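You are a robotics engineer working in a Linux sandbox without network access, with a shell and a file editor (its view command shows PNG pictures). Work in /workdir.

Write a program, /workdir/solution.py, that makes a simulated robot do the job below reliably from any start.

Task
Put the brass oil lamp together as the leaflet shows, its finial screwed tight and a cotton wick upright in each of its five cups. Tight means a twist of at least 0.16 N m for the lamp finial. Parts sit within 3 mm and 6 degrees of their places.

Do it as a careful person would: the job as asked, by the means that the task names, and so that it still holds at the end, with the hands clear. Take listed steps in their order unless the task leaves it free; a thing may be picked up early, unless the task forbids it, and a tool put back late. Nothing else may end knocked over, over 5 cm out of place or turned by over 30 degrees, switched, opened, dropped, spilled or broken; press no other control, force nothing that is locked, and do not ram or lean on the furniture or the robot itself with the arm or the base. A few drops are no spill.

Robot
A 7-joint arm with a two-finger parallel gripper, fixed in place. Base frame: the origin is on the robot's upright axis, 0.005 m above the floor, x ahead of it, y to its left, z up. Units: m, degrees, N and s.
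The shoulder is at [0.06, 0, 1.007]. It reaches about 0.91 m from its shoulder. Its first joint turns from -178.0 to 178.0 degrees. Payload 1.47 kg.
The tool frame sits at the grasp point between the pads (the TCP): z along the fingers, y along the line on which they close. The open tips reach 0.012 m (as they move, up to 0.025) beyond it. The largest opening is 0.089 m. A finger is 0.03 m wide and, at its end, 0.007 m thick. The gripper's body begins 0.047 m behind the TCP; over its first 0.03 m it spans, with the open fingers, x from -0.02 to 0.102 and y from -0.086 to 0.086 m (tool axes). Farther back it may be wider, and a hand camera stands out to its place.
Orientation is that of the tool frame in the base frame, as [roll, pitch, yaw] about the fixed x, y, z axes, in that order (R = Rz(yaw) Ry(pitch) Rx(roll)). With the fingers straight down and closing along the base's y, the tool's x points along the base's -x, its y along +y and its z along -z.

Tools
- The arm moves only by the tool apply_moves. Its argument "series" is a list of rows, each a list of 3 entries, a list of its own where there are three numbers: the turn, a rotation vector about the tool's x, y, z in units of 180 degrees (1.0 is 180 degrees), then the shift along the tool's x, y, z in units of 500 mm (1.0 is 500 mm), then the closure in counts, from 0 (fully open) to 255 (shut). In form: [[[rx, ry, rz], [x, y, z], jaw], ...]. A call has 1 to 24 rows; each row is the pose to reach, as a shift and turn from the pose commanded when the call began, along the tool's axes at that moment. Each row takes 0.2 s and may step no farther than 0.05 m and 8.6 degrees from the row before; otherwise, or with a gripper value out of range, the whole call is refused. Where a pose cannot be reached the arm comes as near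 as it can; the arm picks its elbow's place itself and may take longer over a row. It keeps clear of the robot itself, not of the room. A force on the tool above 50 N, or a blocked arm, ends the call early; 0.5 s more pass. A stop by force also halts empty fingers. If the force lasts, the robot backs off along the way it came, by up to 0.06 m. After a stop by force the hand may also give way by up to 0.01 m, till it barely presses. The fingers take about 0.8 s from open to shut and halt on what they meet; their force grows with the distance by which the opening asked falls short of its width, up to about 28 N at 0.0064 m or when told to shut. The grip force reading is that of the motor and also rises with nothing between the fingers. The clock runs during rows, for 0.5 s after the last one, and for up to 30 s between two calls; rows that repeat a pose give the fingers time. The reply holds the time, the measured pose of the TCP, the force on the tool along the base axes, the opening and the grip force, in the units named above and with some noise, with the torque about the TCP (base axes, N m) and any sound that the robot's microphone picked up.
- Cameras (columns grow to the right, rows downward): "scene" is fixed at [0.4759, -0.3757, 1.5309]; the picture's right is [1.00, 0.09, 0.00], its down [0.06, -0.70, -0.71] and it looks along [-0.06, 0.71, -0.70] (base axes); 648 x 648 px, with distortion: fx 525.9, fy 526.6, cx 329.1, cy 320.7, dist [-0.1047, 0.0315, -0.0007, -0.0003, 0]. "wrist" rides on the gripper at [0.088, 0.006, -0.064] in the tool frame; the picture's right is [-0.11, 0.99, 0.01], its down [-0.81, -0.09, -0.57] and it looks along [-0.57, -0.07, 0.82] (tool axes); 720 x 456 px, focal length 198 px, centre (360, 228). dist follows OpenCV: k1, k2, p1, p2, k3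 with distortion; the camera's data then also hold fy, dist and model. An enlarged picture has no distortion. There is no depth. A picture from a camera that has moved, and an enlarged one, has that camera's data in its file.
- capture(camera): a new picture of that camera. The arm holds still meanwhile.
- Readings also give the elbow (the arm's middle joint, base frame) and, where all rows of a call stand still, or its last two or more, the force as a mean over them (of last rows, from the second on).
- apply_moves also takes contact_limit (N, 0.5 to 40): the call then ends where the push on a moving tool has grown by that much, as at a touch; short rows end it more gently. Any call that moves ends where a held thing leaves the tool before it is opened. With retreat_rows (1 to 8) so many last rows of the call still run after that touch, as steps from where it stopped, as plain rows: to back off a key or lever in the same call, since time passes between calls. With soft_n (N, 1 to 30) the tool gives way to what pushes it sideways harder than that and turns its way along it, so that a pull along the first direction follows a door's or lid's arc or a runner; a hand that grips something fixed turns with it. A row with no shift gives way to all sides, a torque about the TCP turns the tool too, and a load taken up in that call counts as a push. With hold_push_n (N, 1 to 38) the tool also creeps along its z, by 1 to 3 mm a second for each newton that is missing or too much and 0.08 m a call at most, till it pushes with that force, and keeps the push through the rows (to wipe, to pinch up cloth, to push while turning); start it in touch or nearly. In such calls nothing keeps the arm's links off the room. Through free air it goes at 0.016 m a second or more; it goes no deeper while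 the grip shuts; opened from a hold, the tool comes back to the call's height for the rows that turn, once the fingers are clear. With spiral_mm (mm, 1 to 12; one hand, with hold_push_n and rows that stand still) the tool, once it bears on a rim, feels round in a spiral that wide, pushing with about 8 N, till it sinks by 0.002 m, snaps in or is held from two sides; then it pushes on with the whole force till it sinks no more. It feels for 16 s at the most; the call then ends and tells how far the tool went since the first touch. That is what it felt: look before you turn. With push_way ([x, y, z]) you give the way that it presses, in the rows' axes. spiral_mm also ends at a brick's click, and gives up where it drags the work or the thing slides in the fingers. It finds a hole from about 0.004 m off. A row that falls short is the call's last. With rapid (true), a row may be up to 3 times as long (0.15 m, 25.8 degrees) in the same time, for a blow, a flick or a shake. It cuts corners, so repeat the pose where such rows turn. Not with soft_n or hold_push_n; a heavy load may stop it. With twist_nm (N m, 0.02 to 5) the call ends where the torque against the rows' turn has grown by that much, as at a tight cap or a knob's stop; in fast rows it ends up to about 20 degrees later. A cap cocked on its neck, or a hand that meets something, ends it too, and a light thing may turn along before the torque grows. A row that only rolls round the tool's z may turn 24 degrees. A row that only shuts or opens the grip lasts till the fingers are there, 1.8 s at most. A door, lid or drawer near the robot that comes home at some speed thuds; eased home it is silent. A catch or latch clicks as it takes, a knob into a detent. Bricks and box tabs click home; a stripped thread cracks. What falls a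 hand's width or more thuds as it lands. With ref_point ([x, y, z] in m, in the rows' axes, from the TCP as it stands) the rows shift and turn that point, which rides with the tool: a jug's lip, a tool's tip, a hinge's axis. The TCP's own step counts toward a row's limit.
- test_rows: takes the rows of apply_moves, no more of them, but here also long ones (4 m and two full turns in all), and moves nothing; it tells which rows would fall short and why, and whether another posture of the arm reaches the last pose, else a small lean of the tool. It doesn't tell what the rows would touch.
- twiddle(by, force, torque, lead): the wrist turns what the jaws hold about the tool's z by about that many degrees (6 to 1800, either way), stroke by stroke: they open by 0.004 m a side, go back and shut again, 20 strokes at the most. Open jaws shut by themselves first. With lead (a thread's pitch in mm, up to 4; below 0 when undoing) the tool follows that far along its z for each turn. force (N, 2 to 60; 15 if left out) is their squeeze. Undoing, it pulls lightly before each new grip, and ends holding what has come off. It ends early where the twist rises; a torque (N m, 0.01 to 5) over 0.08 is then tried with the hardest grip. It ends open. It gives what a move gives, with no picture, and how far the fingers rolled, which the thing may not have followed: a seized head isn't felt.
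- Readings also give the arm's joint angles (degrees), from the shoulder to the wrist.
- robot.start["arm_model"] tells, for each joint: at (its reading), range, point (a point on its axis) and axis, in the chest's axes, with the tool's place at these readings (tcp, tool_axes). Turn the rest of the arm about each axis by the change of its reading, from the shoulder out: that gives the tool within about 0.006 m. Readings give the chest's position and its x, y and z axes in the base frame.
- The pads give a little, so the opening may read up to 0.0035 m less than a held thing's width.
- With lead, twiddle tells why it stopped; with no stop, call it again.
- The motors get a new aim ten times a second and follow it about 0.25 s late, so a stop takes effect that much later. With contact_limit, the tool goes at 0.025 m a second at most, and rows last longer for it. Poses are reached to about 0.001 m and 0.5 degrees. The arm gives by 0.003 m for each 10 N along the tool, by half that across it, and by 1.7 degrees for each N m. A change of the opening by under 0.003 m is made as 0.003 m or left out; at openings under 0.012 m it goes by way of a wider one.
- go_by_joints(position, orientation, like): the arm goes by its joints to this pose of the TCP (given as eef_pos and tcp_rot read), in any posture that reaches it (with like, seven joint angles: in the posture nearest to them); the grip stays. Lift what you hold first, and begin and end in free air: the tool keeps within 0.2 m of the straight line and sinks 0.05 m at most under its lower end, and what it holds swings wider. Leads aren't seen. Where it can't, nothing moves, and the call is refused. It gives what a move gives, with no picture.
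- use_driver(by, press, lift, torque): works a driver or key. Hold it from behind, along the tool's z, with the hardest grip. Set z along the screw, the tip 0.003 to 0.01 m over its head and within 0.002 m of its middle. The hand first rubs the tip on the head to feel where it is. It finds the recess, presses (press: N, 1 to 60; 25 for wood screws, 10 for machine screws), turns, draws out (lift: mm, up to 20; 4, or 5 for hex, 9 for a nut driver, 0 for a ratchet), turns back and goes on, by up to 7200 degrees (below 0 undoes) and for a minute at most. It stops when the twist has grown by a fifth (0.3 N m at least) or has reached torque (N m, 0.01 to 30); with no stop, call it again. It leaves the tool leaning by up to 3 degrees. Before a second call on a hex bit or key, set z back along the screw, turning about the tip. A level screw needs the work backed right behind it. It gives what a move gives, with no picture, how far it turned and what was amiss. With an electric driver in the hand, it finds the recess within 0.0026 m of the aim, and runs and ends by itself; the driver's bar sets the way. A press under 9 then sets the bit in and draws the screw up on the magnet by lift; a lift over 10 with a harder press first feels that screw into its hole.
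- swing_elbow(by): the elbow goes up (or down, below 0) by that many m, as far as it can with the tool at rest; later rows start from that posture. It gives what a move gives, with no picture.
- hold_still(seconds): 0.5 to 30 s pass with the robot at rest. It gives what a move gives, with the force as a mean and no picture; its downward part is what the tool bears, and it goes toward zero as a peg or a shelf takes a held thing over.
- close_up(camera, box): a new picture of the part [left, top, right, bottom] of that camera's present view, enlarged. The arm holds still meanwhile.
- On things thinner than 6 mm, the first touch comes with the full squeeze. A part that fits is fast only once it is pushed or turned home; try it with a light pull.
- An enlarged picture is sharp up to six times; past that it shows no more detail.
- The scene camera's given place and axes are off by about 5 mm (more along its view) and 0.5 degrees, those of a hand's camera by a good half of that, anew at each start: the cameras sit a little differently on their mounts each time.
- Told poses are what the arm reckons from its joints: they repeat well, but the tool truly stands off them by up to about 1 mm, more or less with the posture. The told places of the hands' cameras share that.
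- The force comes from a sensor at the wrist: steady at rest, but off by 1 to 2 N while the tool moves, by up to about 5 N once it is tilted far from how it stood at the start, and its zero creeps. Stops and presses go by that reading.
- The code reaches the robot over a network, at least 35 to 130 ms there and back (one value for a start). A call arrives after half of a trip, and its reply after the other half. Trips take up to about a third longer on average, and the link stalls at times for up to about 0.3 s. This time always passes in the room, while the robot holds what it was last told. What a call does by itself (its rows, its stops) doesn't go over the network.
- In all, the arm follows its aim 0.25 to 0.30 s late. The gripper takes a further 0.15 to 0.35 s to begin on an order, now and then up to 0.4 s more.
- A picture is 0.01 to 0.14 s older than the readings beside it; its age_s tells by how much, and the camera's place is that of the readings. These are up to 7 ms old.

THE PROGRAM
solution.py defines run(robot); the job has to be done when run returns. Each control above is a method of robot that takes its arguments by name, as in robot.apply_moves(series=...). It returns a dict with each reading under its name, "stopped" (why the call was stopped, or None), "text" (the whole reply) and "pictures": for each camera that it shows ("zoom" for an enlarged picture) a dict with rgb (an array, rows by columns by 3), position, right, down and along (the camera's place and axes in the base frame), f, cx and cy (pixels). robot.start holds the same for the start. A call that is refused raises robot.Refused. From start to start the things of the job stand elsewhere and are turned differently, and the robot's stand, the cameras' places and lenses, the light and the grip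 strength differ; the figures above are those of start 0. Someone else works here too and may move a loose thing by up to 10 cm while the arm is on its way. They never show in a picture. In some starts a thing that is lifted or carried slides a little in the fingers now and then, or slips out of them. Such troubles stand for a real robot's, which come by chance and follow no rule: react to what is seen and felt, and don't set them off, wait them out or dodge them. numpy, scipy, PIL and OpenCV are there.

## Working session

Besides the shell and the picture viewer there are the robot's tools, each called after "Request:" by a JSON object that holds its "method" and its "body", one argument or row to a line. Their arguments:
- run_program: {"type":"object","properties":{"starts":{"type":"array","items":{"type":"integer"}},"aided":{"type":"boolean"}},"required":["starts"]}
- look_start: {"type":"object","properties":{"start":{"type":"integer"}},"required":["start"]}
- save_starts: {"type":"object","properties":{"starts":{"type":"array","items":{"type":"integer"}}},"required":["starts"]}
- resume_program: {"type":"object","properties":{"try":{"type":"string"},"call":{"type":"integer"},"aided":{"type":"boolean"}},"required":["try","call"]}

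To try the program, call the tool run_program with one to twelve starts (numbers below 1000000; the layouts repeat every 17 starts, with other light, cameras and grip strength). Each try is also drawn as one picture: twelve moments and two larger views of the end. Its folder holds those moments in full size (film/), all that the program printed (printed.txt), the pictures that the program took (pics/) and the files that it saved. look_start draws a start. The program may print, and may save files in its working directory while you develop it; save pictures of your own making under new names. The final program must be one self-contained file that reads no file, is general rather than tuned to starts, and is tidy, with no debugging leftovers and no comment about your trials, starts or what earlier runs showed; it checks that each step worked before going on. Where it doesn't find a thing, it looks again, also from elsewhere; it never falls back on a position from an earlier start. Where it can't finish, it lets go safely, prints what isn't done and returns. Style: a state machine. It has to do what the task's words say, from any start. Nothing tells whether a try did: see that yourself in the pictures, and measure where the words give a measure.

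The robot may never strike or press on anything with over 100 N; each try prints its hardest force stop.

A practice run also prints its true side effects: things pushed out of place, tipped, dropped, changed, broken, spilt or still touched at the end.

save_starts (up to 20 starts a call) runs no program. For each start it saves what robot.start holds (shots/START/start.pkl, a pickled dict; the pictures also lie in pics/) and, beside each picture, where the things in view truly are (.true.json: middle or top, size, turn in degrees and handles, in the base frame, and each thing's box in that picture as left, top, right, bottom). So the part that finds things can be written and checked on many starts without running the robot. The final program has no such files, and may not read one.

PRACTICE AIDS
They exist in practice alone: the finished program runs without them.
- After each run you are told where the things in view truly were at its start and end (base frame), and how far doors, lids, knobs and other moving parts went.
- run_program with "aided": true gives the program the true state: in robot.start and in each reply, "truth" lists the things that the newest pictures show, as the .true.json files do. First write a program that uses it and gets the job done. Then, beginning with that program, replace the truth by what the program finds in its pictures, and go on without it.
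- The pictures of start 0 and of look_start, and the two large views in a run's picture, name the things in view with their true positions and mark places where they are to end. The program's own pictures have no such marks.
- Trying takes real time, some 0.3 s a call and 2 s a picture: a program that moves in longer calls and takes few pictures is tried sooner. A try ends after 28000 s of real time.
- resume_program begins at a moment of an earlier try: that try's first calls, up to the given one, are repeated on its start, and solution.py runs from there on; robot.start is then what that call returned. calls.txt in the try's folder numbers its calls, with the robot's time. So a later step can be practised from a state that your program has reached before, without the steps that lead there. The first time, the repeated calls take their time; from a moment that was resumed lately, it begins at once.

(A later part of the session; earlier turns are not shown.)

```bash
cd /workdir && ls -la . src my && wc -l src/*.py && cat src/a_head.py src/b_shapes.py
```

```text
.:
total 96
drwxr-xr-x  9 agent agent  4096 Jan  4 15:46 .
drwxr-xr-x 22 root  root   4096 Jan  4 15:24 ..
drwxr-xr-x  2 agent agent  4096 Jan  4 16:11 data
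drwxr-xr-x  2 agent agent  4096 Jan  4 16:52 my
drwxr-xr-x  2 agent agent  4096 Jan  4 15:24 pics
drwxr-xr-x 39 agent agent  4096 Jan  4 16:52 runs
drwxr-xr-x 22 agent agent  4096 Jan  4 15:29 shots
-rw-r--r--  1 agent agent 59078 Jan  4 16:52 solution.py
drwxr-xr-x  2 agent agent  4096 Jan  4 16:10 src
drwxr-xr-x  3 agent agent  4096 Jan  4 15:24 start0

my:
total 13384
drwxr-xr-x 2 agent agent    4096 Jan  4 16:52 .
drwxr-xr-x 9 agent agent    4096 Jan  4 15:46 ..
-rw-r--r-- 1 agent agent  810072 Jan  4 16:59 a.png
-rw-r--r-- 1 agent agent    1445 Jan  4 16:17 aid.py
-rw-r--r-- 1 agent agent   24046 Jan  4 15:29 all.txt
-rw-r--r-- 1 agent agent 2328960 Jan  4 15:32 b.png
-rw-r--r-- 1 agent agent    4150 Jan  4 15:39 base.py
-rw-r--r-- 1 agent agent    1001 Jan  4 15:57 cal.py
-rw-r--r-- 1 agent agent    2869 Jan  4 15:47 collect.py
-rw-r--r-- 1 agent agent    7782 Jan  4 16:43 exp0.py
-rw-r--r-- 1 agent agent     515 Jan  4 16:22 exp1.py
-rw-r--r-- 1 agent agent    1857 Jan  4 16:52 exp2.py
-rw-r--r-- 1 agent agent    1134 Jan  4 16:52 exp3.py
-rw-r--r-- 1 agent agent    1006 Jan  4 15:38 geo.py
-rw-r--r-- 1 agent agent 3625044 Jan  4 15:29 m0.png
-rw-r--r-- 1 agent agent 3431228 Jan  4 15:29 m1.png
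-rw-r--r-- 1 agent agent 3387138 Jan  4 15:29 m2.png
-rw-r--r-- 1 agent agent     656 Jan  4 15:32 mont.py
-rw-r--r-- 1 agent agent    1532 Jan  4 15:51 off.py
-rw-r--r-- 1 agent agent    3855 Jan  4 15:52 prof.py
-rw-r--r-- 1 agent agent    1516 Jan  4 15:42 rect.py
-rw-r--r-- 1 agent agent     686 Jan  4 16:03 t1.py
-rw-r--r-- 1 agent agent     748 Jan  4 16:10 t2.py
-rw-r--r-- 1 agent agent    1615 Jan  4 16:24 t3.py
-rw-r--r-- 1 agent agent    1258 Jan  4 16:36 t4.py
-rw-r--r-- 1 agent agent    1523 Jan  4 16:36 t5.py

src:
total 72
drwxr-xr-x 2 agent agent  4096 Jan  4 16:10 .
drwxr-xr-x 9 agent agent  4096 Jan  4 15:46 ..
-rw-r--r-- 1 agent agent  2789 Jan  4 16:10 a_head.py
-rw-r--r-- 1 agent agent 12501 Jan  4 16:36 b_shapes.py
-rw-r--r-- 1 agent agent  4688 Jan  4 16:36 c_view.py
-rw-r--r-- 1 agent agent  5368 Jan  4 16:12 d_fit.py
-rw-r--r-- 1 agent agent 10262 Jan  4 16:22 e_arm.py
-rw-r--r-- 1 agent agent 10405 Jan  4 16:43 f_plan.py
-rw-r--r-- 1 agent agent  1981 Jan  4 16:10 g_table.py
   98 src/a_head.py
  269 src/b_shapes.py
  100 src/c_view.py
   97 src/d_fit.py
  205 src/e_arm.py
  193 src/f_plan.py
   51 src/g_table.py
 1013 total
"""Assembles the brass oil lamp: stem parts, oil dish, finial and five wicks.

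Every part is a body of revolution, so its pose is measured by fitting its outline to the
edges in enlarged pictures of the hand camera. Grips are chosen by testing a model of the
hand against all that was seen. A state machine (class Job) takes the parts one by one.
Lengths are in metres and angles in radians unless a name or comment says otherwise.
"""
import itertools
from dataclasses import dataclass, field, replace
from functools import cached_property, lru_cache

import cv2
import numpy as np
from scipy import ndimage
from scipy.optimize import least_squares, linear_sum_assignment
from scipy.spatial.transform import Rotation

MM = 0.001
DEG = np.pi / 180
UP = np.array([0.0, 0.0, 1.0])


# ---------------------------------------------------------------- geometry

def norm(v):
    return np.linalg.norm(v, axis=-1)


def dot(a, b):
    return (a * b).sum(-1)


def unit(v):
    v = np.asarray(v, float)
    return v / np.maximum(norm(v), 1e-12)[..., None]


def turn(rotation_vector):
    return cv2.Rodrigues(np.asarray(rotation_vector, float))[0]


def turn_vector(matrix):
    return Rotation.from_matrix(matrix).as_rotvec()


def angle_between(a, b):
    return float(np.arccos(np.clip(unit(a) @ unit(b), -1, 1)))


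def heading(azimuth):
    return np.array([np.cos(azimuth), np.sin(azimuth), 0.0])


def swing(a, b):
    """The shortest rotation that takes direction a to direction b."""
    pivot = np.cross(a, b)
    if norm(pivot) < 1e-9:
        pivot = np.cross(a, np.roll(a, 1) + [0.3, 0.5, 0.0])
    return turn(unit(pivot) * angle_between(a, b))


def tool_axes(azimuth, lean):
    """Fingers down, camera toward azimuth; a positive lean then raises the camera."""
    x = heading(azimuth)
    return np.column_stack([x, np.cross(-UP, x), -UP]) @ turn([0, lean, 0])


@dataclass(frozen=True, eq=False)
class Pose:
    p: np.ndarray
    R: np.ndarray = field(default_factory=lambda: np.eye(3))

    def __matmul__(self, other):
        return Pose(self.p + self.R @ other.p, self.R @ other.R)

    def inverse(self):
        return Pose(-self.R.T @ self.p, self.R.T)

    def out(self, points):
        return np.asarray(points) @ self.R.T + self.p

    def into(self, points):
        return (np.asarray(points) - self.p) @ self.R

    def shifted(self, shift):
        return Pose(self.p + shift, self.R)

    def turned(self, matrix, about):
        return Pose(about + matrix @ (self.p - about), matrix @ self.R)

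    def at_height(self, z):
        return Pose(np.array([self.p[0], self.p[1], z]), self.R)

    def toward(self, other, share):
        return Pose(self.p + share * (other.p - self.p),
                    self.R @ turn(share * turn_vector(self.R.T @ other.R)))


# ---------------------------------------------------------------- shapes of the parts and the hand

class Lathe:
    """A body of revolution; its profile is a counter-clockwise list of (radius, height) in mm."""

    def __init__(self, profile, offset=(0, 0, 0)):
        self.offset = np.array(offset, float) * MM
        self.corner = np.array(profile, float) * MM
        step = np.roll(self.corner, -1, 0) - self.corner
        self.length = norm(step)
        self.along = unit(step)
        self.normal = self.along[:, ::-1] * [1, -1]
        before = np.roll(self.along, 1, 0)
        self.bend = np.arctan2(before[:, 0] * self.along[:, 1] - before[:, 1] * self.along[:, 0],
                               (before * self.along).sum(1))

    def _spun(self, profile_points, angles):
        r, z = profile_points.T
        return np.column_stack([r * np.cos(angles), r * np.sin(angles), z])

    @staticmethod
    def _spread(counts):
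        """For so many samples on each element: the element's index and the share along it."""
        index = np.repeat(np.arange(len(counts)), counts)
        return index, (np.arange(len(index)) - (np.cumsum(counts) - counts)[index] + 0.5) / counts[index]

    def edges(self, eye, spacing):
        """Points, tangents and outward normals of the rims and flanks that could show from eye."""
        eye = eye - self.offset
        reach, bearing = np.hypot(eye[0], eye[1]), np.arctan2(eye[1], eye[0])
        swell = self.normal[:, 0] * reach
        level = self.normal[:, 1] * eye[2] - (self.normal * self.corner).sum(1)

        radii = self.corner[:, 0]
        i, share = self._spread(np.maximum(2 * np.pi * radii / spacing, np.minimum(radii * 8 / MM, 28)).astype(int))
        angle = 2 * np.pi * share
        after = swell[i] * np.cos(angle) + level[i]
        before = swell[i - 1] * np.cos(angle) + level[i - 1]
        keep = (((after * before < 0) & (self.bend[i] > 0))
                | ((after > 0) & (before > 0) & (abs(self.bend[i]) > 38 * DEG)))
        i, angle, after, before = i[keep], angle[keep] + bearing, after[keep], before[keep]
        blend = unit(self.normal[i] * abs(before)[:, None] + self.normal[i - 1] * abs(after)[:, None])
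        rims = (self._spun(self.corner[i], angle),
                np.column_stack([-np.sin(angle), np.cos(angle), 0 * angle]), self._spun(blend, angle))

        grazed = (swell > abs(level)) * np.round(self.length / spacing).astype(int)
        i, share = self._spread(grazed)
        angle = np.arccos(-level[i] / swell[i])
        on_flank = self.corner[i] + self.along[i] * (share * self.length[i])[:, None]
        flanks = [tuple(self._spun(v, bearing + side * angle) for v in (on_flank, self.along[i], self.normal[i]))
                  for side in (1, -1)]
        points, tangents, normals = (np.vstack(v) for v in zip(rims, *flanks))
        return points + self.offset, tangents, normals

    def crossings(self, points, rays):
        """Whether each ray meets the body ahead of its point, and whether behind it."""
        p, d = (points - self.offset)[:, :, None], rays[:, :, None]
        nr, nz = self.normal.T
        dd = d[:, 0] ** 2 + d[:, 1] ** 2
        pd = p[:, 0] * d[:, 0] + p[:, 1] * d[:, 1]
        pp = p[:, 0] ** 2 + p[:, 1] ** 2
        k, m = (self.normal * self.corner).sum(1) - nz * p[:, 2], nz * d[:, 2]
        square = nr ** 2 * (pd ** 2 - dd * pp) + 2 * pd * k * m + dd * k ** 2 + pp * m ** 2
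        root = nr * np.sqrt(np.maximum(square, 0))
        ahead = behind = False
        for side in (1, -1):
            t = (side * root - nr ** 2 * pd - k * m) / (nr ** 2 * dd - m ** 2 + 1e-15)
            r = np.sqrt(np.maximum(pp + 2 * pd * t + dd * t * t, 0)) - self.corner[:, 0]
            z = p[:, 2] + t * d[:, 2] - self.corner[:, 1]
            run = r * self.along[:, 0] + z * self.along[:, 1]
            hit = (run >= 0) & (run <= self.length) & (abs(r * nr + z * nz) < 1e-6)
            ahead, behind = ahead | (hit & (t > 0)).any(1), behind | (hit & (t < 0)).any(1)
        return ahead, behind

    def cloud(self, spacing):
        i, share = self._spread(np.floor(self.length / spacing).astype(int))
        rings = np.vstack([self.corner, self.corner[i] + self.along[i] * (share * self.length[i])[:, None]])
        i, share = self._spread(np.ceil(2 * np.pi * rings[:, 0] / spacing).astype(int))
        return self._spun(rings[i], 2 * np.pi * share) + self.offset


@dataclass(eq=False)
class Shape:
    """A kind of part at its nominal size, standing on the origin."""
    name: str
    lathes: list
    bands: tuple = ()          # where the pads may take it: (lowest, highest, diameter) in mm
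    lying_tilts: tuple = ()    # degrees from upright at which it may lie at rest
    reversible: bool = False   # alike at both ends
    roughness: float = 0.3 * MM

    @cached_property
    def cloud(self):
        return np.vstack([lathe.cloud(3 * MM) for lathe in self.lathes])

    @cached_property
    def height(self):
        return self.cloud[:, 2].max()

    @cached_property
    def silhouette(self):
        """Heights, closely spaced, and the greatest radius of the main body at each."""
        heights = np.arange(0.25 * MM, self.height, 0.5 * MM)
        (r0, z0), (r1, z1) = self.lathes[0].corner.T, np.roll(self.lathes[0].corner, 1, 0).T
        share = (heights[:, None] - z0) / (z1 - z0 + 1e-12)
        return np.array([heights, np.where((share >= 0) & (share <= 1), r0 + share * (r1 - r0), 0).max(1)])

    @cached_property
    def radius(self):
        return norm(self.cloud[:, :2]).max()

    @cached_property
    def extent(self):
        return norm(self.cloud - UP * self.height / 2).max()


def bored(outside):
    height = outside[-1][1]
    return Lathe([(4.5, 0.8), (5.3, 0), *outside, (5.3, height), (4.5, height - 0.8)])


SEAT_HEIGHT = 31 * MM          # top of the foot's dome
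ROD_RADIUS = 4 * MM
CUP_CIRCLE = 56.8 * MM
CUP_FLOOR = 13 * MM
CUP_RIM = 19.5 * MM
CUP_PLACES = np.array([CUP_CIRCLE * heading(k * 72 * DEG) for k in range(5)])

FOOT = Shape("foot", [Lathe([(0, 0), (74, 0), (86.1, 13), (82.7, 15), (72.2, 5), (54, 5), (51, 14.5), (40, 24),
                             (28, 31), (3.9, 31), (3.9, 225.5), (3, 228), (0, 228)])])
BELL = Shape("bell", [bored([(28, 0), (28, 9), (22, 14), (15, 24), (13, 34)])], ((0, 9, 56),), (90, 119, 180))
WIDE = Shape("wide collar", [bored([(15, 0), (26, 3), (26, 12), (15, 15)])], ((3, 12, 52),), (90,), True)
VASE = Shape("vase", [bored([(14, 0), (20, 7.5), (21.8, 16.6), (19.4, 26.8), (12, 42), (11, 55)])],
             ((43, 55, 23), (13, 20, 43.2)), (107, 180))
NARROW = Shape("narrow collar", [bored([(12, 0), (18, 3), (18, 12), (12, 15)])], ((3, 12, 36),), (90,), True)
NECK = Shape("neck", [bored([(14, 0), (14, 4), (9.4, 9), (9.4, 21), (14, 26), (14, 30)])],
             ((0, 30, 28),), (90,), True)
DISH = Shape("oil dish",
             [bored([(22, 0), (38, 6), (47.1, 18.4), (44.8, 20), (36, 10), (16.8, 5), (10, 9.5), (10, 36)])]
             + [Lathe([(0, 8), (9, 8), (13.1, 12), (13.1, 19.5), (10.1, 19.5), (9.7, 13), (0, 13)], place / MM)
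                for place in CUP_PLACES], ((16, 36, 20),))
FINIAL = Shape("finial", [Lathe([(0, 14), (4.2, 14), (4.2, 0.8), (5, 0), (10.8, 0), (10.8, 4.2), (14.2, 7.9),
                                 (14.2, 19), (6.7, 23.8), (9.8, 30.5), (9.2, 34.3), (3.7, 43), (0.8, 52), (0, 52)])],
               ((8, 19, 28.5),), (65, 77, 90, 108, 120))
WICK = Shape("wick", [Lathe([(0, 0), (6.2, 0), (7.6, 3.2), (8, 7.4), (7.5, 13.2), (3, 18.2), (1.7, 23), (0.9, 29),
                             (0, 29)])], ((3, 13.2, 15.5),), (75, 95, 115), roughness=0.55 * MM)
STEM = (BELL, WIDE, VASE, NARROW, NECK)


@dataclass(frozen=True, eq=False)
class Thing:
    shape: Shape
    pose: Pose
    scale: float
    support: float = 0.0       # share of its outline that the pictures confirmed

    @property
    def axis(self):
        return self.pose.R[:, 2]

    @property
    def height(self):
        return self.shape.height * self.scale

    @property
    def extent(self):
        return self.shape.extent * self.scale

    @property
    def middle(self):
        return self.pose.p + self.axis * self.height / 2

    @property
    def top(self):
        return self.pose.p + self.axis * self.height

    @property
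    def tilt(self):
        return angle_between(self.axis, UP)

    @cached_property
    def cloud(self):
        return self.pose.out(self.shape.cloud * self.scale)

    def at(self, pose):
        return replace(self, pose=pose)

    def flipped(self):
        return self.at(self.pose.turned(turn(self.pose.R[:, 0] * np.pi), self.middle))

    def resting(self, place, tilt=0.0, azimuth=0.0):
        """The same thing with its middle over place and its lowest point at the height of place."""
        posed = self.at(Pose(place, turn(UP * azimuth) @ turn([0, tilt, 0])))
        shift = place - [*posed.middle[:2], posed.cloud[:, 2].min()]
        return self.at(posed.pose.shifted(shift))

    def crossings(self, points, rays):
        points, rays = self.pose.into(points) / self.scale, rays @ self.pose.R
        return np.any([lathe.crossings(points, rays) for lathe in self.shape.lathes], 0)

    def edges(self, eye, spacing):
        """Its edges in sight from eye: points, outward directions across the line of sight,
        and which of the points lie on the silhouette."""
        local_eye = self.pose.into(eye) / self.scale
        points, tangents, normals = (np.vstack(v) for v in zip(
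            *(lathe.edges(local_eye, spacing) for lathe in self.shape.lathes)))
        points, normals = self.pose.out(points * self.scale), normals @ self.pose.R.T
        rays = unit(eye - points)
        across = unit(np.cross(tangents @ self.pose.R.T, rays))
        across *= np.where((across * normals).sum(1) < 0, -1, 1)[:, None]
        hidden, backed = self.crossings(points + 0.1 * MM * normals, rays)
        return points[~hidden], across[~hidden], ~backed[~hidden]


FULL_OPENING = 0.0888
PAD_HALF_WIDTH = 15.5 * MM
PAD_LENGTH = 40 * MM


def fingertip(opening):
    """How far the fingertips reach beyond the TCP; the fingers swing on 55 mm links."""
    return np.sqrt(0.055 ** 2 - (opening / 2 - 0.0089) ** 2) - 0.030


class Hand:
    """The hand at a given opening, as boxes in the tool frame; the two pads come first."""

    def __init__(self, opening):
        gap, tip = opening / 2 / MM, fingertip(opening) / MM
        finger = [((-15.5, gap, tip - 41), (15.5, gap + 7, tip)),
                  ((-9, gap + 6, tip - 41), (9, gap + 15, tip - 7)),
                  ((-15, gap, tip - 62), (15, gap + 26, tip - 37)),
                  ((-8, gap + 15, -88), (8, max(gap + 43, 62), tip - 55))]
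        spans = [np.array(span) * [1, side, 1] for span in finger for side in (1, -1)]
        spans += [np.array(span) for span in (((-24, -58, -85), (30, 58, -47)),
                                              ((-38, -58, -250), (38, 58, -85)),
                                              ((-57, -24, -121), (-30, 24, -82)))]
        self.boxes = [(Pose(span.mean(0) * MM), abs(span[1] - span[0]) / 2 * MM) for span in spans]
        slant = turn([0, -33 * DEG, 0])
        self.boxes += [(Pose(np.array([58, 0, -107]) * MM, slant), np.array([30, 8, 6]) * MM),
                       (Pose(np.array([92.5, 0, -82]) * MM, slant), np.array([14, 16, 14]) * MM)]

    @staticmethod
    def _skin(boxes, spacing):
        clouds = []
        for pose, half in boxes:
            grid = np.stack(np.meshgrid(*(np.linspace(-1, 1, int(2 * h / spacing) + 2) for h in half)), -1)
            clouds.append(pose.out(grid[abs(grid).max(-1) == 1] * half))
        return np.vstack(clouds)

    @cached_property
    def fingers(self):
        return np.vstack([self._skin(self.boxes[:4], 8 * MM), self._skin(self.boxes[4:6], 12 * MM)])

    @cached_property
    def body(self):
        return np.vstack([self._skin(self.boxes[9:10], 24 * MM), self._skin(self.boxes[6:9] + self.boxes[10:], 15 * MM)])

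    def hides(self, points, eye):
        """Which points (tool frame) the fingers or the body hide from eye."""
        hidden = np.zeros(len(points), bool)
        for pose, half in self.boxes[:9]:
            start, ray = pose.into(eye), points - eye + 1e-12
            a, b = (-half - start) / ray, (half - start) / ray
            enter, leave = np.minimum(a, b).max(1), np.maximum(a, b).min(1)
            hidden |= (enter < leave) & (enter < 1) & (leave > 0)
        return hidden
```

```bash
cd /workdir && cat src/c_view.py src/d_fit.py
```

```text
# ---------------------------------------------------------------- pictures

@dataclass(frozen=True, eq=False)
class View:
    """A picture with its camera; tool and opening are set for the hand camera only."""
    rgb: np.ndarray
    pose: Pose
    focal: np.ndarray
    centre: np.ndarray
    radial: tuple = (0.0, 0.0)
    tool: Pose = None
    opening: float = FULL_OPENING
    valid: np.ndarray = None

    @staticmethod
    def of(picture):
        axes = np.column_stack([picture[k] for k in ("right", "down", "along")])
        pose = Pose(np.array(picture["position"], float), Rotation.from_matrix(axes).as_matrix())
        dist = picture.get("dist")
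        return View(np.asarray(picture["rgb"], np.uint8), pose,
                    np.array([picture["f"], picture.get("fy") or picture["f"]], float),
                    np.array([picture["cx"], picture["cy"]], float) - 0.5,
                    (0.0, 0.0) if dist is None else tuple(dist[:2]))

    @property
    def size(self):
        return np.array(self.rgb.shape[1::-1])

    @property
    def lens_matrix(self):
        return np.array([[self.focal[0], 0, self.centre[0]], [0, self.focal[1], self.centre[1]], [0, 0, 1]])

    def _stretch(self, flat):
        r2 = np.minimum((flat ** 2).sum(-1, keepdims=True), 1.5)
        return 1 + self.radial[0] * r2 + self.radial[1] * r2 ** 2

    def project(self, points):
        local = self.pose.into(points)
        flat = local[..., :2] / np.maximum(local[..., 2:], 1e-4)
        return flat * self._stretch(flat) * self.focal + self.centre

    def rays(self, pixels):
        flat = seen = (np.asarray(pixels, float) - self.centre) / self.focal
        for _ in range(6):
            flat = seen / self._stretch(flat)
        return unit(np.concatenate([flat, np.ones_like(flat[..., :1])], -1)) @ self.pose.R.T

    def on_level(self, pixels, z):
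        rays = self.rays(pixels)
        return self.pose.p + rays * (z - self.pose.p[2]) / np.minimum(rays[..., 2:], -1e-3)

    def shows(self, points):
        pixels = self.project(points)
        inside = ((pixels > 2) & (pixels < self.size - 3)).all(1)
        if self.valid is not None:
            inside &= sample(self.valid, pixels[None])[0] > 254
        if self.tool is not None:
            inside &= ~Hand(self.opening).hides(self.tool.into(points), self.tool.into(self.pose.p))
        return inside

    def facing(self, point, radius, pixel):
        """The part round a point as a camera aimed at it would see it, with pixels of that size there."""
        sight = point - self.pose.p
        axes = swing(self.pose.R[:, 2], unit(sight)) @ self.pose.R
        side = 2 * int(radius / pixel) + 1
        focal, centre = np.full(2, norm(sight) / pixel), np.full(2, side // 2, float)
        flat = (np.dstack(np.meshgrid(np.arange(side), np.arange(side))) - centre) / focal
        source = self.project(np.dstack([flat, np.ones((side, side))]) @ axes.T + self.pose.p)
        shrink = norm(source[side // 2, side // 2 + 1] - source[side // 2, side // 2])
        rgb = cv2.GaussianBlur(self.rgb, (0, 0), 0.4 * min(shrink, 10)) if shrink > 1.3 else self.rgb
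        whole = np.full(self.rgb.shape[:2], 255, np.uint8) if self.valid is None else self.valid
        valid = cv2.erode(sample(whole, source, cv2.BORDER_CONSTANT), np.ones((5, 5), np.uint8))
        return replace(self, rgb=sample(rgb, source), pose=Pose(self.pose.p, axes), focal=focal, centre=centre,
                       radial=(0.0, 0.0), valid=valid)

    @cached_property
    def gradients(self):
        """Slopes of brightness and of two colour contrasts along columns and rows, in units of their noise."""
        light = cv2.GaussianBlur((self.rgb / np.float32(255)) ** 1.7, (0, 0), 1.0)
        level = cv2.GaussianBlur(light, (0, 0), 5.0) + 0.07
        mix = np.float32([[1 / 3, 1 / 3, 1 / 3], [0.5, 0.5, -1], [1, -1, 0]])
        gx, gy = (cv2.transform(cv2.Sobel(light, cv2.CV_32F, *order, scale=1 / 8) / level, mix)
                  for order in ((1, 0), (0, 1)))
        slopes = np.hypot(gx, gy)
        slopes = slopes[self.valid > 0] if self.valid is not None and self.valid.any() else slopes.reshape(-1, 3)
        noise = np.median(slopes[::3], 0) + np.float32(0.0012)
        return gx / noise, gy / noise


def sample(image, pixels, border=cv2.BORDER_REPLICATE):
    pixels = np.clip(pixels, -1e4, 1e4).astype(np.float32)
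    if pixels.size == 0:
        return np.zeros(pixels.shape[:2] + image.shape[2:], image.dtype)
    return cv2.remap(image, pixels[..., 0], pixels[..., 1], cv2.INTER_LINEAR, borderMode=border)


def disc(diameter):
    return cv2.getStructuringElement(cv2.MORPH_ELLIPSE, (diameter, diameter))


# ---------------------------------------------------------------- fitting outlines to pictures

def edge_evidence(view, pixels, normals):
    """How strong the picture's edge is across each normal, and the same as a share from 0 to 1."""
    gx, gy = (sample(g, pixels) for g in view.gradients)
    nx, ny = normals[:, None, None, 0], normals[:, None, None, 1]
    strength = norm(gx * nx + gy * ny)
    aligned = np.maximum(strength - 1.5 * norm(gy * nx - gx * ny), 0) ** 2
    return strength, aligned / (aligned + 9)


def measure_edges(thing, view, reach, hidden_by=()):
    """Outline points, their outward directions, how far out the picture's edge lies, and how sure that is."""
    pixel = norm(thing.middle - view.pose.p) / view.focal[0]
    spacing = max(1.0 * MM, min(thing.shape.radius / 25, 5 * pixel))
    points, across, outer = thing.edges(view.pose.p, spacing)
    shown = view.shows(points)
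    for other in hidden_by:
        shown &= ~other.crossings(points, unit(view.pose.p - points))[0]
    points, across, outer = points[shown], across[shown], outer[shown]
    step = 0.7 * pixel
    count = int(1.8 * reach / step) + 3
    offsets = np.arange(-count, count + 1) * step
    pixels = view.project(points[:, None] + across[:, None] * offsets[:, None])
    strength, share = edge_evidence(view, pixels, unit(pixels[:, -1] - pixels[:, 0]))
    left, middle, right = strength[:, :-2], strength[:, 1:-1], strength[:, 2:]
    peaks = ((middle > left) & (middle >= right)) * share[:, 1:-1]
    rank = peaks * middle ** 0.3 * np.exp(-0.5 * (offsets[1:-1] / reach) ** 2)
    best = np.arange(len(points)), rank.argmax(1)
    curve = np.minimum(left[best] - 2 * middle[best] + right[best], -1e-6)
    found = offsets[1:-1][best[1]] + step * np.clip(0.5 * (left[best] - right[best]) / curve, -1, 1)
    return points, across, found, peaks[best], np.where(outer, 1.0, 0.5)


def robust_step(jacobian, found, weight, reach, leeway, drift):
    """The change of the unknowns that best explains the found offsets, outliers aside."""
    step = np.zeros(len(leeway))
    for _ in range(5):
        trust = weight / (1 + ((found - jacobian @ step) / (0.4 * reach)) ** 2) ** 2 / (1.5 * MM) ** 2
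        step = np.linalg.solve((jacobian.T * trust) @ jacobian + np.diag(leeway ** -2.0),
                               jacobian.T @ (trust * found) - drift / leeway ** 2)
    return step


def pose_jacobian(thing, points, across):
    arm = points - thing.middle
    return np.column_stack([across, np.cross(arm, across), (arm * across).sum(1)])


def stepped(thing, step):
    pose = thing.pose.turned(turn(step[3:6]), thing.middle).shifted(step[:3] - thing.axis * thing.height / 2 * step[6])
    return replace(thing, pose=pose, scale=thing.scale * (1 + step[6]))


def fit(thing, views, reach=2.5 * MM, shift=20 * MM, tilt=30 * DEG, size=1e-6, hidden_by=()):
    """Moves a thing onto its edges; shift, tilt and size say how far it may plausibly be off."""
    leeway = np.concatenate([np.broadcast_to(shift, 3), np.broadcast_to(tilt, 3), [size]]) + 1e-7
    drift, finest = np.zeros(7), thing.shape.roughness
    for reach in np.geomspace(reach, 2 * finest, 5).tolist() + [2 * finest]:
        points, across, found, sure, worth = (np.concatenate(v) for v in zip(
            *(measure_edges(thing, view, reach, hidden_by) for view in views)))
        if len(points) < 15:
            return replace(thing, support=0.0)
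        jacobian = pose_jacobian(thing, points, across)
        step = robust_step(jacobian, found, sure * worth, reach, leeway, drift)
        thing, drift = stepped(thing, step), drift + step
    agreed = sure * np.exp(-0.5 * ((found - jacobian @ step) / finest) ** 2)
    return replace(thing, support=float(np.average(agreed, weights=worth)))


def fit_mount(sightings):
    """From one thing, fitted apart in several views, finds its place and size together with the
    error in the hand camera's told place. sightings holds (thing, view) pairs."""
    thing, error = sightings[0][0], Pose(np.zeros(3))
    thing = thing.at(Pose(thing.pose.p))
    marks = []
    for seen, view in sightings:
        points, across, found, sure, worth = measure_edges(seen, view, 0.6 * MM)
        weight = sure * worth * np.exp(-0.5 * (found / (0.4 * MM)) ** 2)
        on_thing = Pose(seen.pose.p, swing(UP, seen.axis)).into(points) / seen.scale
        marks.append((view, on_thing, view.pose.into(points + across * found[:, None]),
                      across @ view.pose.R, weight))
    leeway = np.array([0.1, 0.1, 0.1, 1e-5, 1e-5, 1e-5, 0.1] + [3 * MM] * 3 + [0.3 * DEG] * 3)
    drift = np.zeros(len(leeway))
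    for _ in range(3):
        blocks = []
        for view, on_thing, in_camera, across, weight in marks:
            camera, points = view.pose @ error, thing.pose.out(on_thing * thing.scale)
            across = across @ camera.R.T
            jacobian = np.hstack([pose_jacobian(thing, points, across), -across @ camera.R,
                                  -np.cross(points - camera.p, across) @ camera.R])
            blocks.append((jacobian, ((camera.out(in_camera) - points) * across).sum(1), weight))
        step = robust_step(*(np.concatenate(v) for v in zip(*blocks)), 1.0, leeway, drift)
        thing, error, drift = stepped(thing, step), error @ Pose(step[7:10], turn(step[10:])), drift + step
    return thing, error
```

```bash
cd /workdir && cat src/e_arm.py src/g_table.py
```

```text
# ---------------------------------------------------------------- the arm

class Setback(Exception):
    """A step did not work out; the job looks again and retries."""


def pose_of(reading):
    return Pose(np.array(reading["eef_pos"], float),
                Rotation.from_euler("xyz", reading["tcp_rot"], degrees=True).as_matrix())


class Kinematics:
    """The arm's model, solved with the elbow kept up."""

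    def __init__(self, start):
        model, chest = start["arm_model"], np.array(start["chest position"])
        self.zero = np.radians(model["at"])
        self.points, self.axes = np.array(model["point"]) + chest, unit(model["axis"])
        self.tool = Pose(np.array(model["tcp"]) + chest, pose_of(start).R)
        tool, points = self.forward(np.zeros(7))
        self.shoulder = points[1]
        self.upper_arm, self.forearm = points[3] - points[1], points[5] - points[3]
        self.wrist = tool.into(points[5])

    def bearing(self, point):
        return np.arctan2(point[..., 1] - self.shoulder[1], point[..., 0] - self.shoulder[0])

    def reach(self, point):
        return norm((point - self.shoulder)[..., :2])

    def forward(self, joints):
        """The tool's pose and a point on each joint's axis."""
        R, shift, points = np.eye(3), np.zeros(3), []
        for point, axis, angle in zip(self.points, self.axes, joints - self.zero):
            points.append(R @ point + shift)
            R = R @ turn(axis * angle)
            shift = points[-1] - R @ point
        return Pose(shift, R) @ self.tool, np.array(points)

    def postures(self, poses, near=None):
        """For each pose of the tool: joint angles, their strain (infinite if out of reach) and points
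        along wrist and forearm. It takes the most relaxed posture, or the one closest to near."""
        p = np.array([pose.p for pose in poses])[:, None]
        x, y, z = np.array([pose.R for pose in poses]).transpose(2, 0, 1)[:, :, None]
        j7 = np.radians(np.arange(-165.5, 166, 3))[:, None]
        hinge = -np.sin(j7) * x - np.cos(j7) * y
        wrist = p + self.wrist[2] * z + self.wrist[0] * (np.cos(j7) * x - np.sin(j7) * y)
        a, b, c = norm(self.upper_arm), norm(self.forearm), norm(wrist - self.shoulder)
        slope = np.arctan2(self.reach(wrist), wrist[..., 2] - self.shoulder[2])
        j1 = self.bearing(wrist)
        j2 = slope - np.arccos(np.clip((a * a + c * c - b * b) / (2 * a * c), -1, 1))
        pitch = slope + np.arccos(np.clip((b * b + c * c - a * a) / (2 * b * c), -1, 1))
        j2, pitch = j2 - np.arctan2(*self.upper_arm[::2]), pitch - np.arctan2(*self.forearm[::2])
        along = np.dstack([np.sin(pitch) * np.cos(j1), np.sin(pitch) * np.sin(j1), np.cos(pitch)])
        level = np.dstack([-np.sin(j1), np.cos(j1), 0 * j1])
        j5 = np.arctan2(dot(np.cross(level, hinge), along), dot(level, hinge))
        j6 = np.arctan2(dot(np.cross(along, z), hinge), dot(along, z))
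        joints = np.dstack([j1, j2, 0 * j1, pitch - j2, j5, j6, 0 * j1 + j7.T])
        skew = dot(along, hinge)
        solved = np.pad(skew[:, 1:] * skew[:, :-1] <= 0, ((0, 0), (0, 1)))
        strain = np.where(solved, self.strain(joints), np.inf)
        rank = strain if near is None else norm(joints - np.reshape(near, (-1, 1, 7))) + 1e-3 * strain
        best = np.arange(len(p)), rank.argmin(1)
        wrist, hinge, along = wrist[best], hinge[best], along[best]
        links = [wrist + side * hinge for side in (-0.035, 0.035)] + [wrist - k * 0.06 * along for k in range(5)]
        return joints[best], strain[best], np.stack(links, 1)

    @staticmethod
    def strain(joints):
        """Grows as the wrist nears its limits or the arm is stretched out or folded up."""
        j1, j2, _, j4, j5, j6, j7 = np.moveaxis(np.degrees(joints), -1, 0)
        allowed = (abs(j1) < 165) & (abs(j2) < 105) & (j4 > 38) & (j4 < 165) & (abs(j5) < 160) & (j6 > -80) & (j6 < 150)
        return np.where(allowed, (j5 / 120) ** 4 + (j7 / 135) ** 6 + (np.maximum(60 - j4, 0) / 20) ** 2
                        + (np.maximum(j4 - 145, 0) / 12) ** 2 + np.exp(-(j6 / 20) ** 2), np.inf)


class Arm:
    """Moves the robot to poses in the base frame and takes pictures."""

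    def __init__(self, robot):
        self.robot, self.reading = robot, robot.start
        self.model = Kinematics(robot.start)
        self.aim, self.jaw = self.pose, 0
        self.lens = View.of(robot.start["pictures"]["wrist"])
        self.told_mount = self.pose.inverse() @ self.lens.pose
        self.mount_error = Pose(np.zeros(3))

    @property
    def pose(self):
        return pose_of(self.reading)

    @property
    def joints(self):
        return np.radians(self.reading["joint angles"])

    @property
    def opening(self):
        return self.reading["opening"]

    @property
    def mount(self):
        return self.told_mount @ self.mount_error

    def call(self, control, **arguments):
        try:
            reply = getattr(self.robot, control)(**arguments)
        except self.robot.Refused as refusal:
            raise Setback(f"{control} was refused: {refusal}") from refusal
        if "eef_pos" in reply:
            self.reading = {**self.reading, **reply}
        return reply

    def rows(self, poses):
        steps = [self.aim.inverse() @ pose for pose in poses]
        return [[(turn_vector(step.R) / np.pi).tolist(), (step.p / 0.5).tolist(), self.jaw] for step in steps]

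    def follow(self, poses, **options):
        """Runs through the poses, one a row. Returns False if a touch ended the move."""
        for first in range(0, len(poses), 24):
            batch = poses[first:first + 24]
            reply = self.call("apply_moves", series=self.rows(batch), **options)
            short = "out of reach" in reply["text"]
            self.aim = self.pose if reply["stopped"] or short or "hold_push_n" in options else batch[-1]
            if reply["stopped"]:
                return False
            if short:
                raise Setback("a pose is out of reach")
        return True

    @staticmethod
    def paced(path, speed):
        """The rows that run along a path of poses at that speed."""
        rows = np.cumsum([0] + [max(norm(b.p - a.p) / (0.2 * speed), norm(turn_vector(a.R.T @ b.R)) / (8 * DEG), 1e-6)
                                for a, b in zip(path, path[1:])])
        marks = np.interp(np.linspace(0, rows[-1], int(rows[-1]) + 2)[1:-1], rows, np.arange(len(path)))
        return [path[int(mark)].toward(path[int(mark) + 1], mark % 1) for mark in marks] + [path[-1]]

    def move(self, *path, speed=0.2):
        if not self.follow(self.paced([self.aim, *path], speed) + [path[-1]]):
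            raise Setback(f"a move ended early: {self.reading['stopped']}")

    def feel(self, goal, force, speed=0.025):
        """Moves slowly toward goal; returns False if it touched something first."""
        return self.follow(self.paced([self.aim, goal], speed), contact_limit=force)

    def swing_to(self, goal, joints):
        reply = self.call("go_by_joints", position=goal.p.tolist(), like=np.degrees(joints).tolist(),
                          orientation=Rotation.from_matrix(goal.R).as_euler("xyz", degrees=True).tolist())
        self.aim = self.pose if reply["stopped"] else goal
        if reply["stopped"]:
            raise Setback("the arm met something")

    def set_opening(self, opening):
        self.jaw = int(np.clip(round(255 * (1 - opening / FULL_OPENING)), 0, 255))
        self.follow([self.aim])

    def rest(self):
        """Waits for a moment; returns the mean force on the tool."""
        reply = self.call("hold_still", seconds=0.5)
        return np.array(reply.get("mean force", reply["contact_force"]))

    def hand_view(self, picture):
        view = View.of(picture)
        return replace(view, pose=view.pose @ self.mount_error, tool=view.pose @ self.told_mount.inverse(),
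                       opening=self.opening)

    def wide_view(self):
        return self.hand_view(self.call("capture", camera="wrist")["pictures"]["wrist"])

    def enlarged(self, middle, zoom):
        half = self.lens.size / 2 / zoom
        middle = np.clip(middle, half, self.lens.size - half)
        box = np.concatenate([middle - half, middle + half]).round().astype(int).tolist()
        return self.hand_view(self.call("close_up", camera="wrist", box=box)["pictures"]["zoom"])

    def photograph(self, points, margin, least_zoom=1.3):
        """An enlarged hand picture of the points and a margin round them, pieced together if need be."""
        lens = replace(self.lens, pose=self.pose @ self.mount)
        around = unit([step for step in itertools.product((-1, 0, 1), repeat=3) if any(step)])
        pixels = lens.project((np.reshape(points, (-1, 1, 3)) + margin * around).reshape(-1, 3))
        low, high = np.clip([pixels.min(0), pixels.max(0)], 0, lens.size)
        span = np.maximum(high - low, 1)
        counts = np.ceil(span * least_zoom / lens.size).astype(int)
        zoom = min(6, 0.95 * (counts * lens.size / span).min())
        tiles = [self.enlarged(low + span * np.add(cell, 0.5) / counts, zoom) for cell in np.ndindex(*counts)]
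        if len(tiles) == 1:
            return tiles[0]
        width, height = (span * zoom).astype(int)
        whole = replace(tiles[0], rgb=np.zeros((height, width, 3), np.uint8), valid=np.zeros((height, width), np.uint8),
                        focal=lens.focal * zoom, centre=(lens.centre - low) * zoom)
        for tile in tiles:
            warp = whole.lens_matrix @ whole.pose.R.T @ tile.pose.R @ np.linalg.inv(tile.lens_matrix)
            covered = cv2.warpPerspective(np.full(tile.rgb.shape[:2], 255, np.uint8), warp, (width, height)) == 255
            whole.rgb[covered] = cv2.warpPerspective(tile.rgb, warp, (width, height))[covered]
            whole.valid[covered] = 255
        return whole

    def viewpoint(self, eye, target, azimuth=None):
        """The tool's pose that puts the camera at eye with the target clear of the fingers."""
        azimuth = self.model.bearing(eye) if azimuth is None else azimuth
        sight = target - eye
        R = tool_axes(azimuth, 17 * DEG + np.arctan2(sight @ heading(azimuth), -sight[2]))
        return Pose(eye - R @ self.mount.p, R)


# ---------------------------------------------------------------- what is known of the table

@dataclass(frozen=True, eq=False)
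class Slab:
    """A flat rectangle: the top of a board, or the leaflet."""
    pose: Pose
    half: np.ndarray

    @cached_property
    def cloud(self):
        x, y = np.meshgrid(*(np.linspace(-h, h, int(h / (2 * MM)) + 2) for h in self.half))
        return self.pose.out(np.dstack([x, y, 0 * x]).reshape(-1, 3))

    @property
    def corners(self):
        return self.pose.out(np.array([[-1, -1, 0], [1, -1, 0], [1, 1, 0], [-1, 1, 0]]) * [*self.half, 0])

    def inset(self, points):
        return (self.half - abs(self.pose.into(points)[..., :2])).min(-1)


class Table:
    def __init__(self, foot, shoulder):
        self.foot, self.z, self.scale = foot, foot.pose.p[2], foot.scale
        self.boards, self.leaflet = [], None
        self.loose = []            # things that lie about
        self.mounted = []          # things on the lamp, in the foot's frame
        self.column = Lathe([(0, -100), (65, -100), (65, 60), (0, 60)], shoulder / MM).cloud(4 * MM)

    @property
    def lamp(self):
        return [self.foot] + [thing.at(self.foot.pose @ thing.pose) for thing in self.mounted]

    def clouds(self, without=None):
        clouds = [item.cloud for item in self.boards + self.lamp + self.loose if item is not without]
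        if self.leaflet:
            clouds += [self.leaflet.cloud + 12 * MM * heading(k * 90 * DEG) for k in range(4)]
        return clouds

    @property
    def ceiling(self):
        return max([thing.top[2] for thing in self.lamp] + [self.leaflet.corners[:, 2].max() if self.leaflet else 0])

    def terrain(self, centre, without=None):
        return Terrain(self.clouds(without) + [self.column], centre, self.z)

    def level(self, point):
        """The height of the surface under a point."""
        return max([self.z] + [board.pose.p[2] for board in self.boards if board.inset(point) > 0])
```

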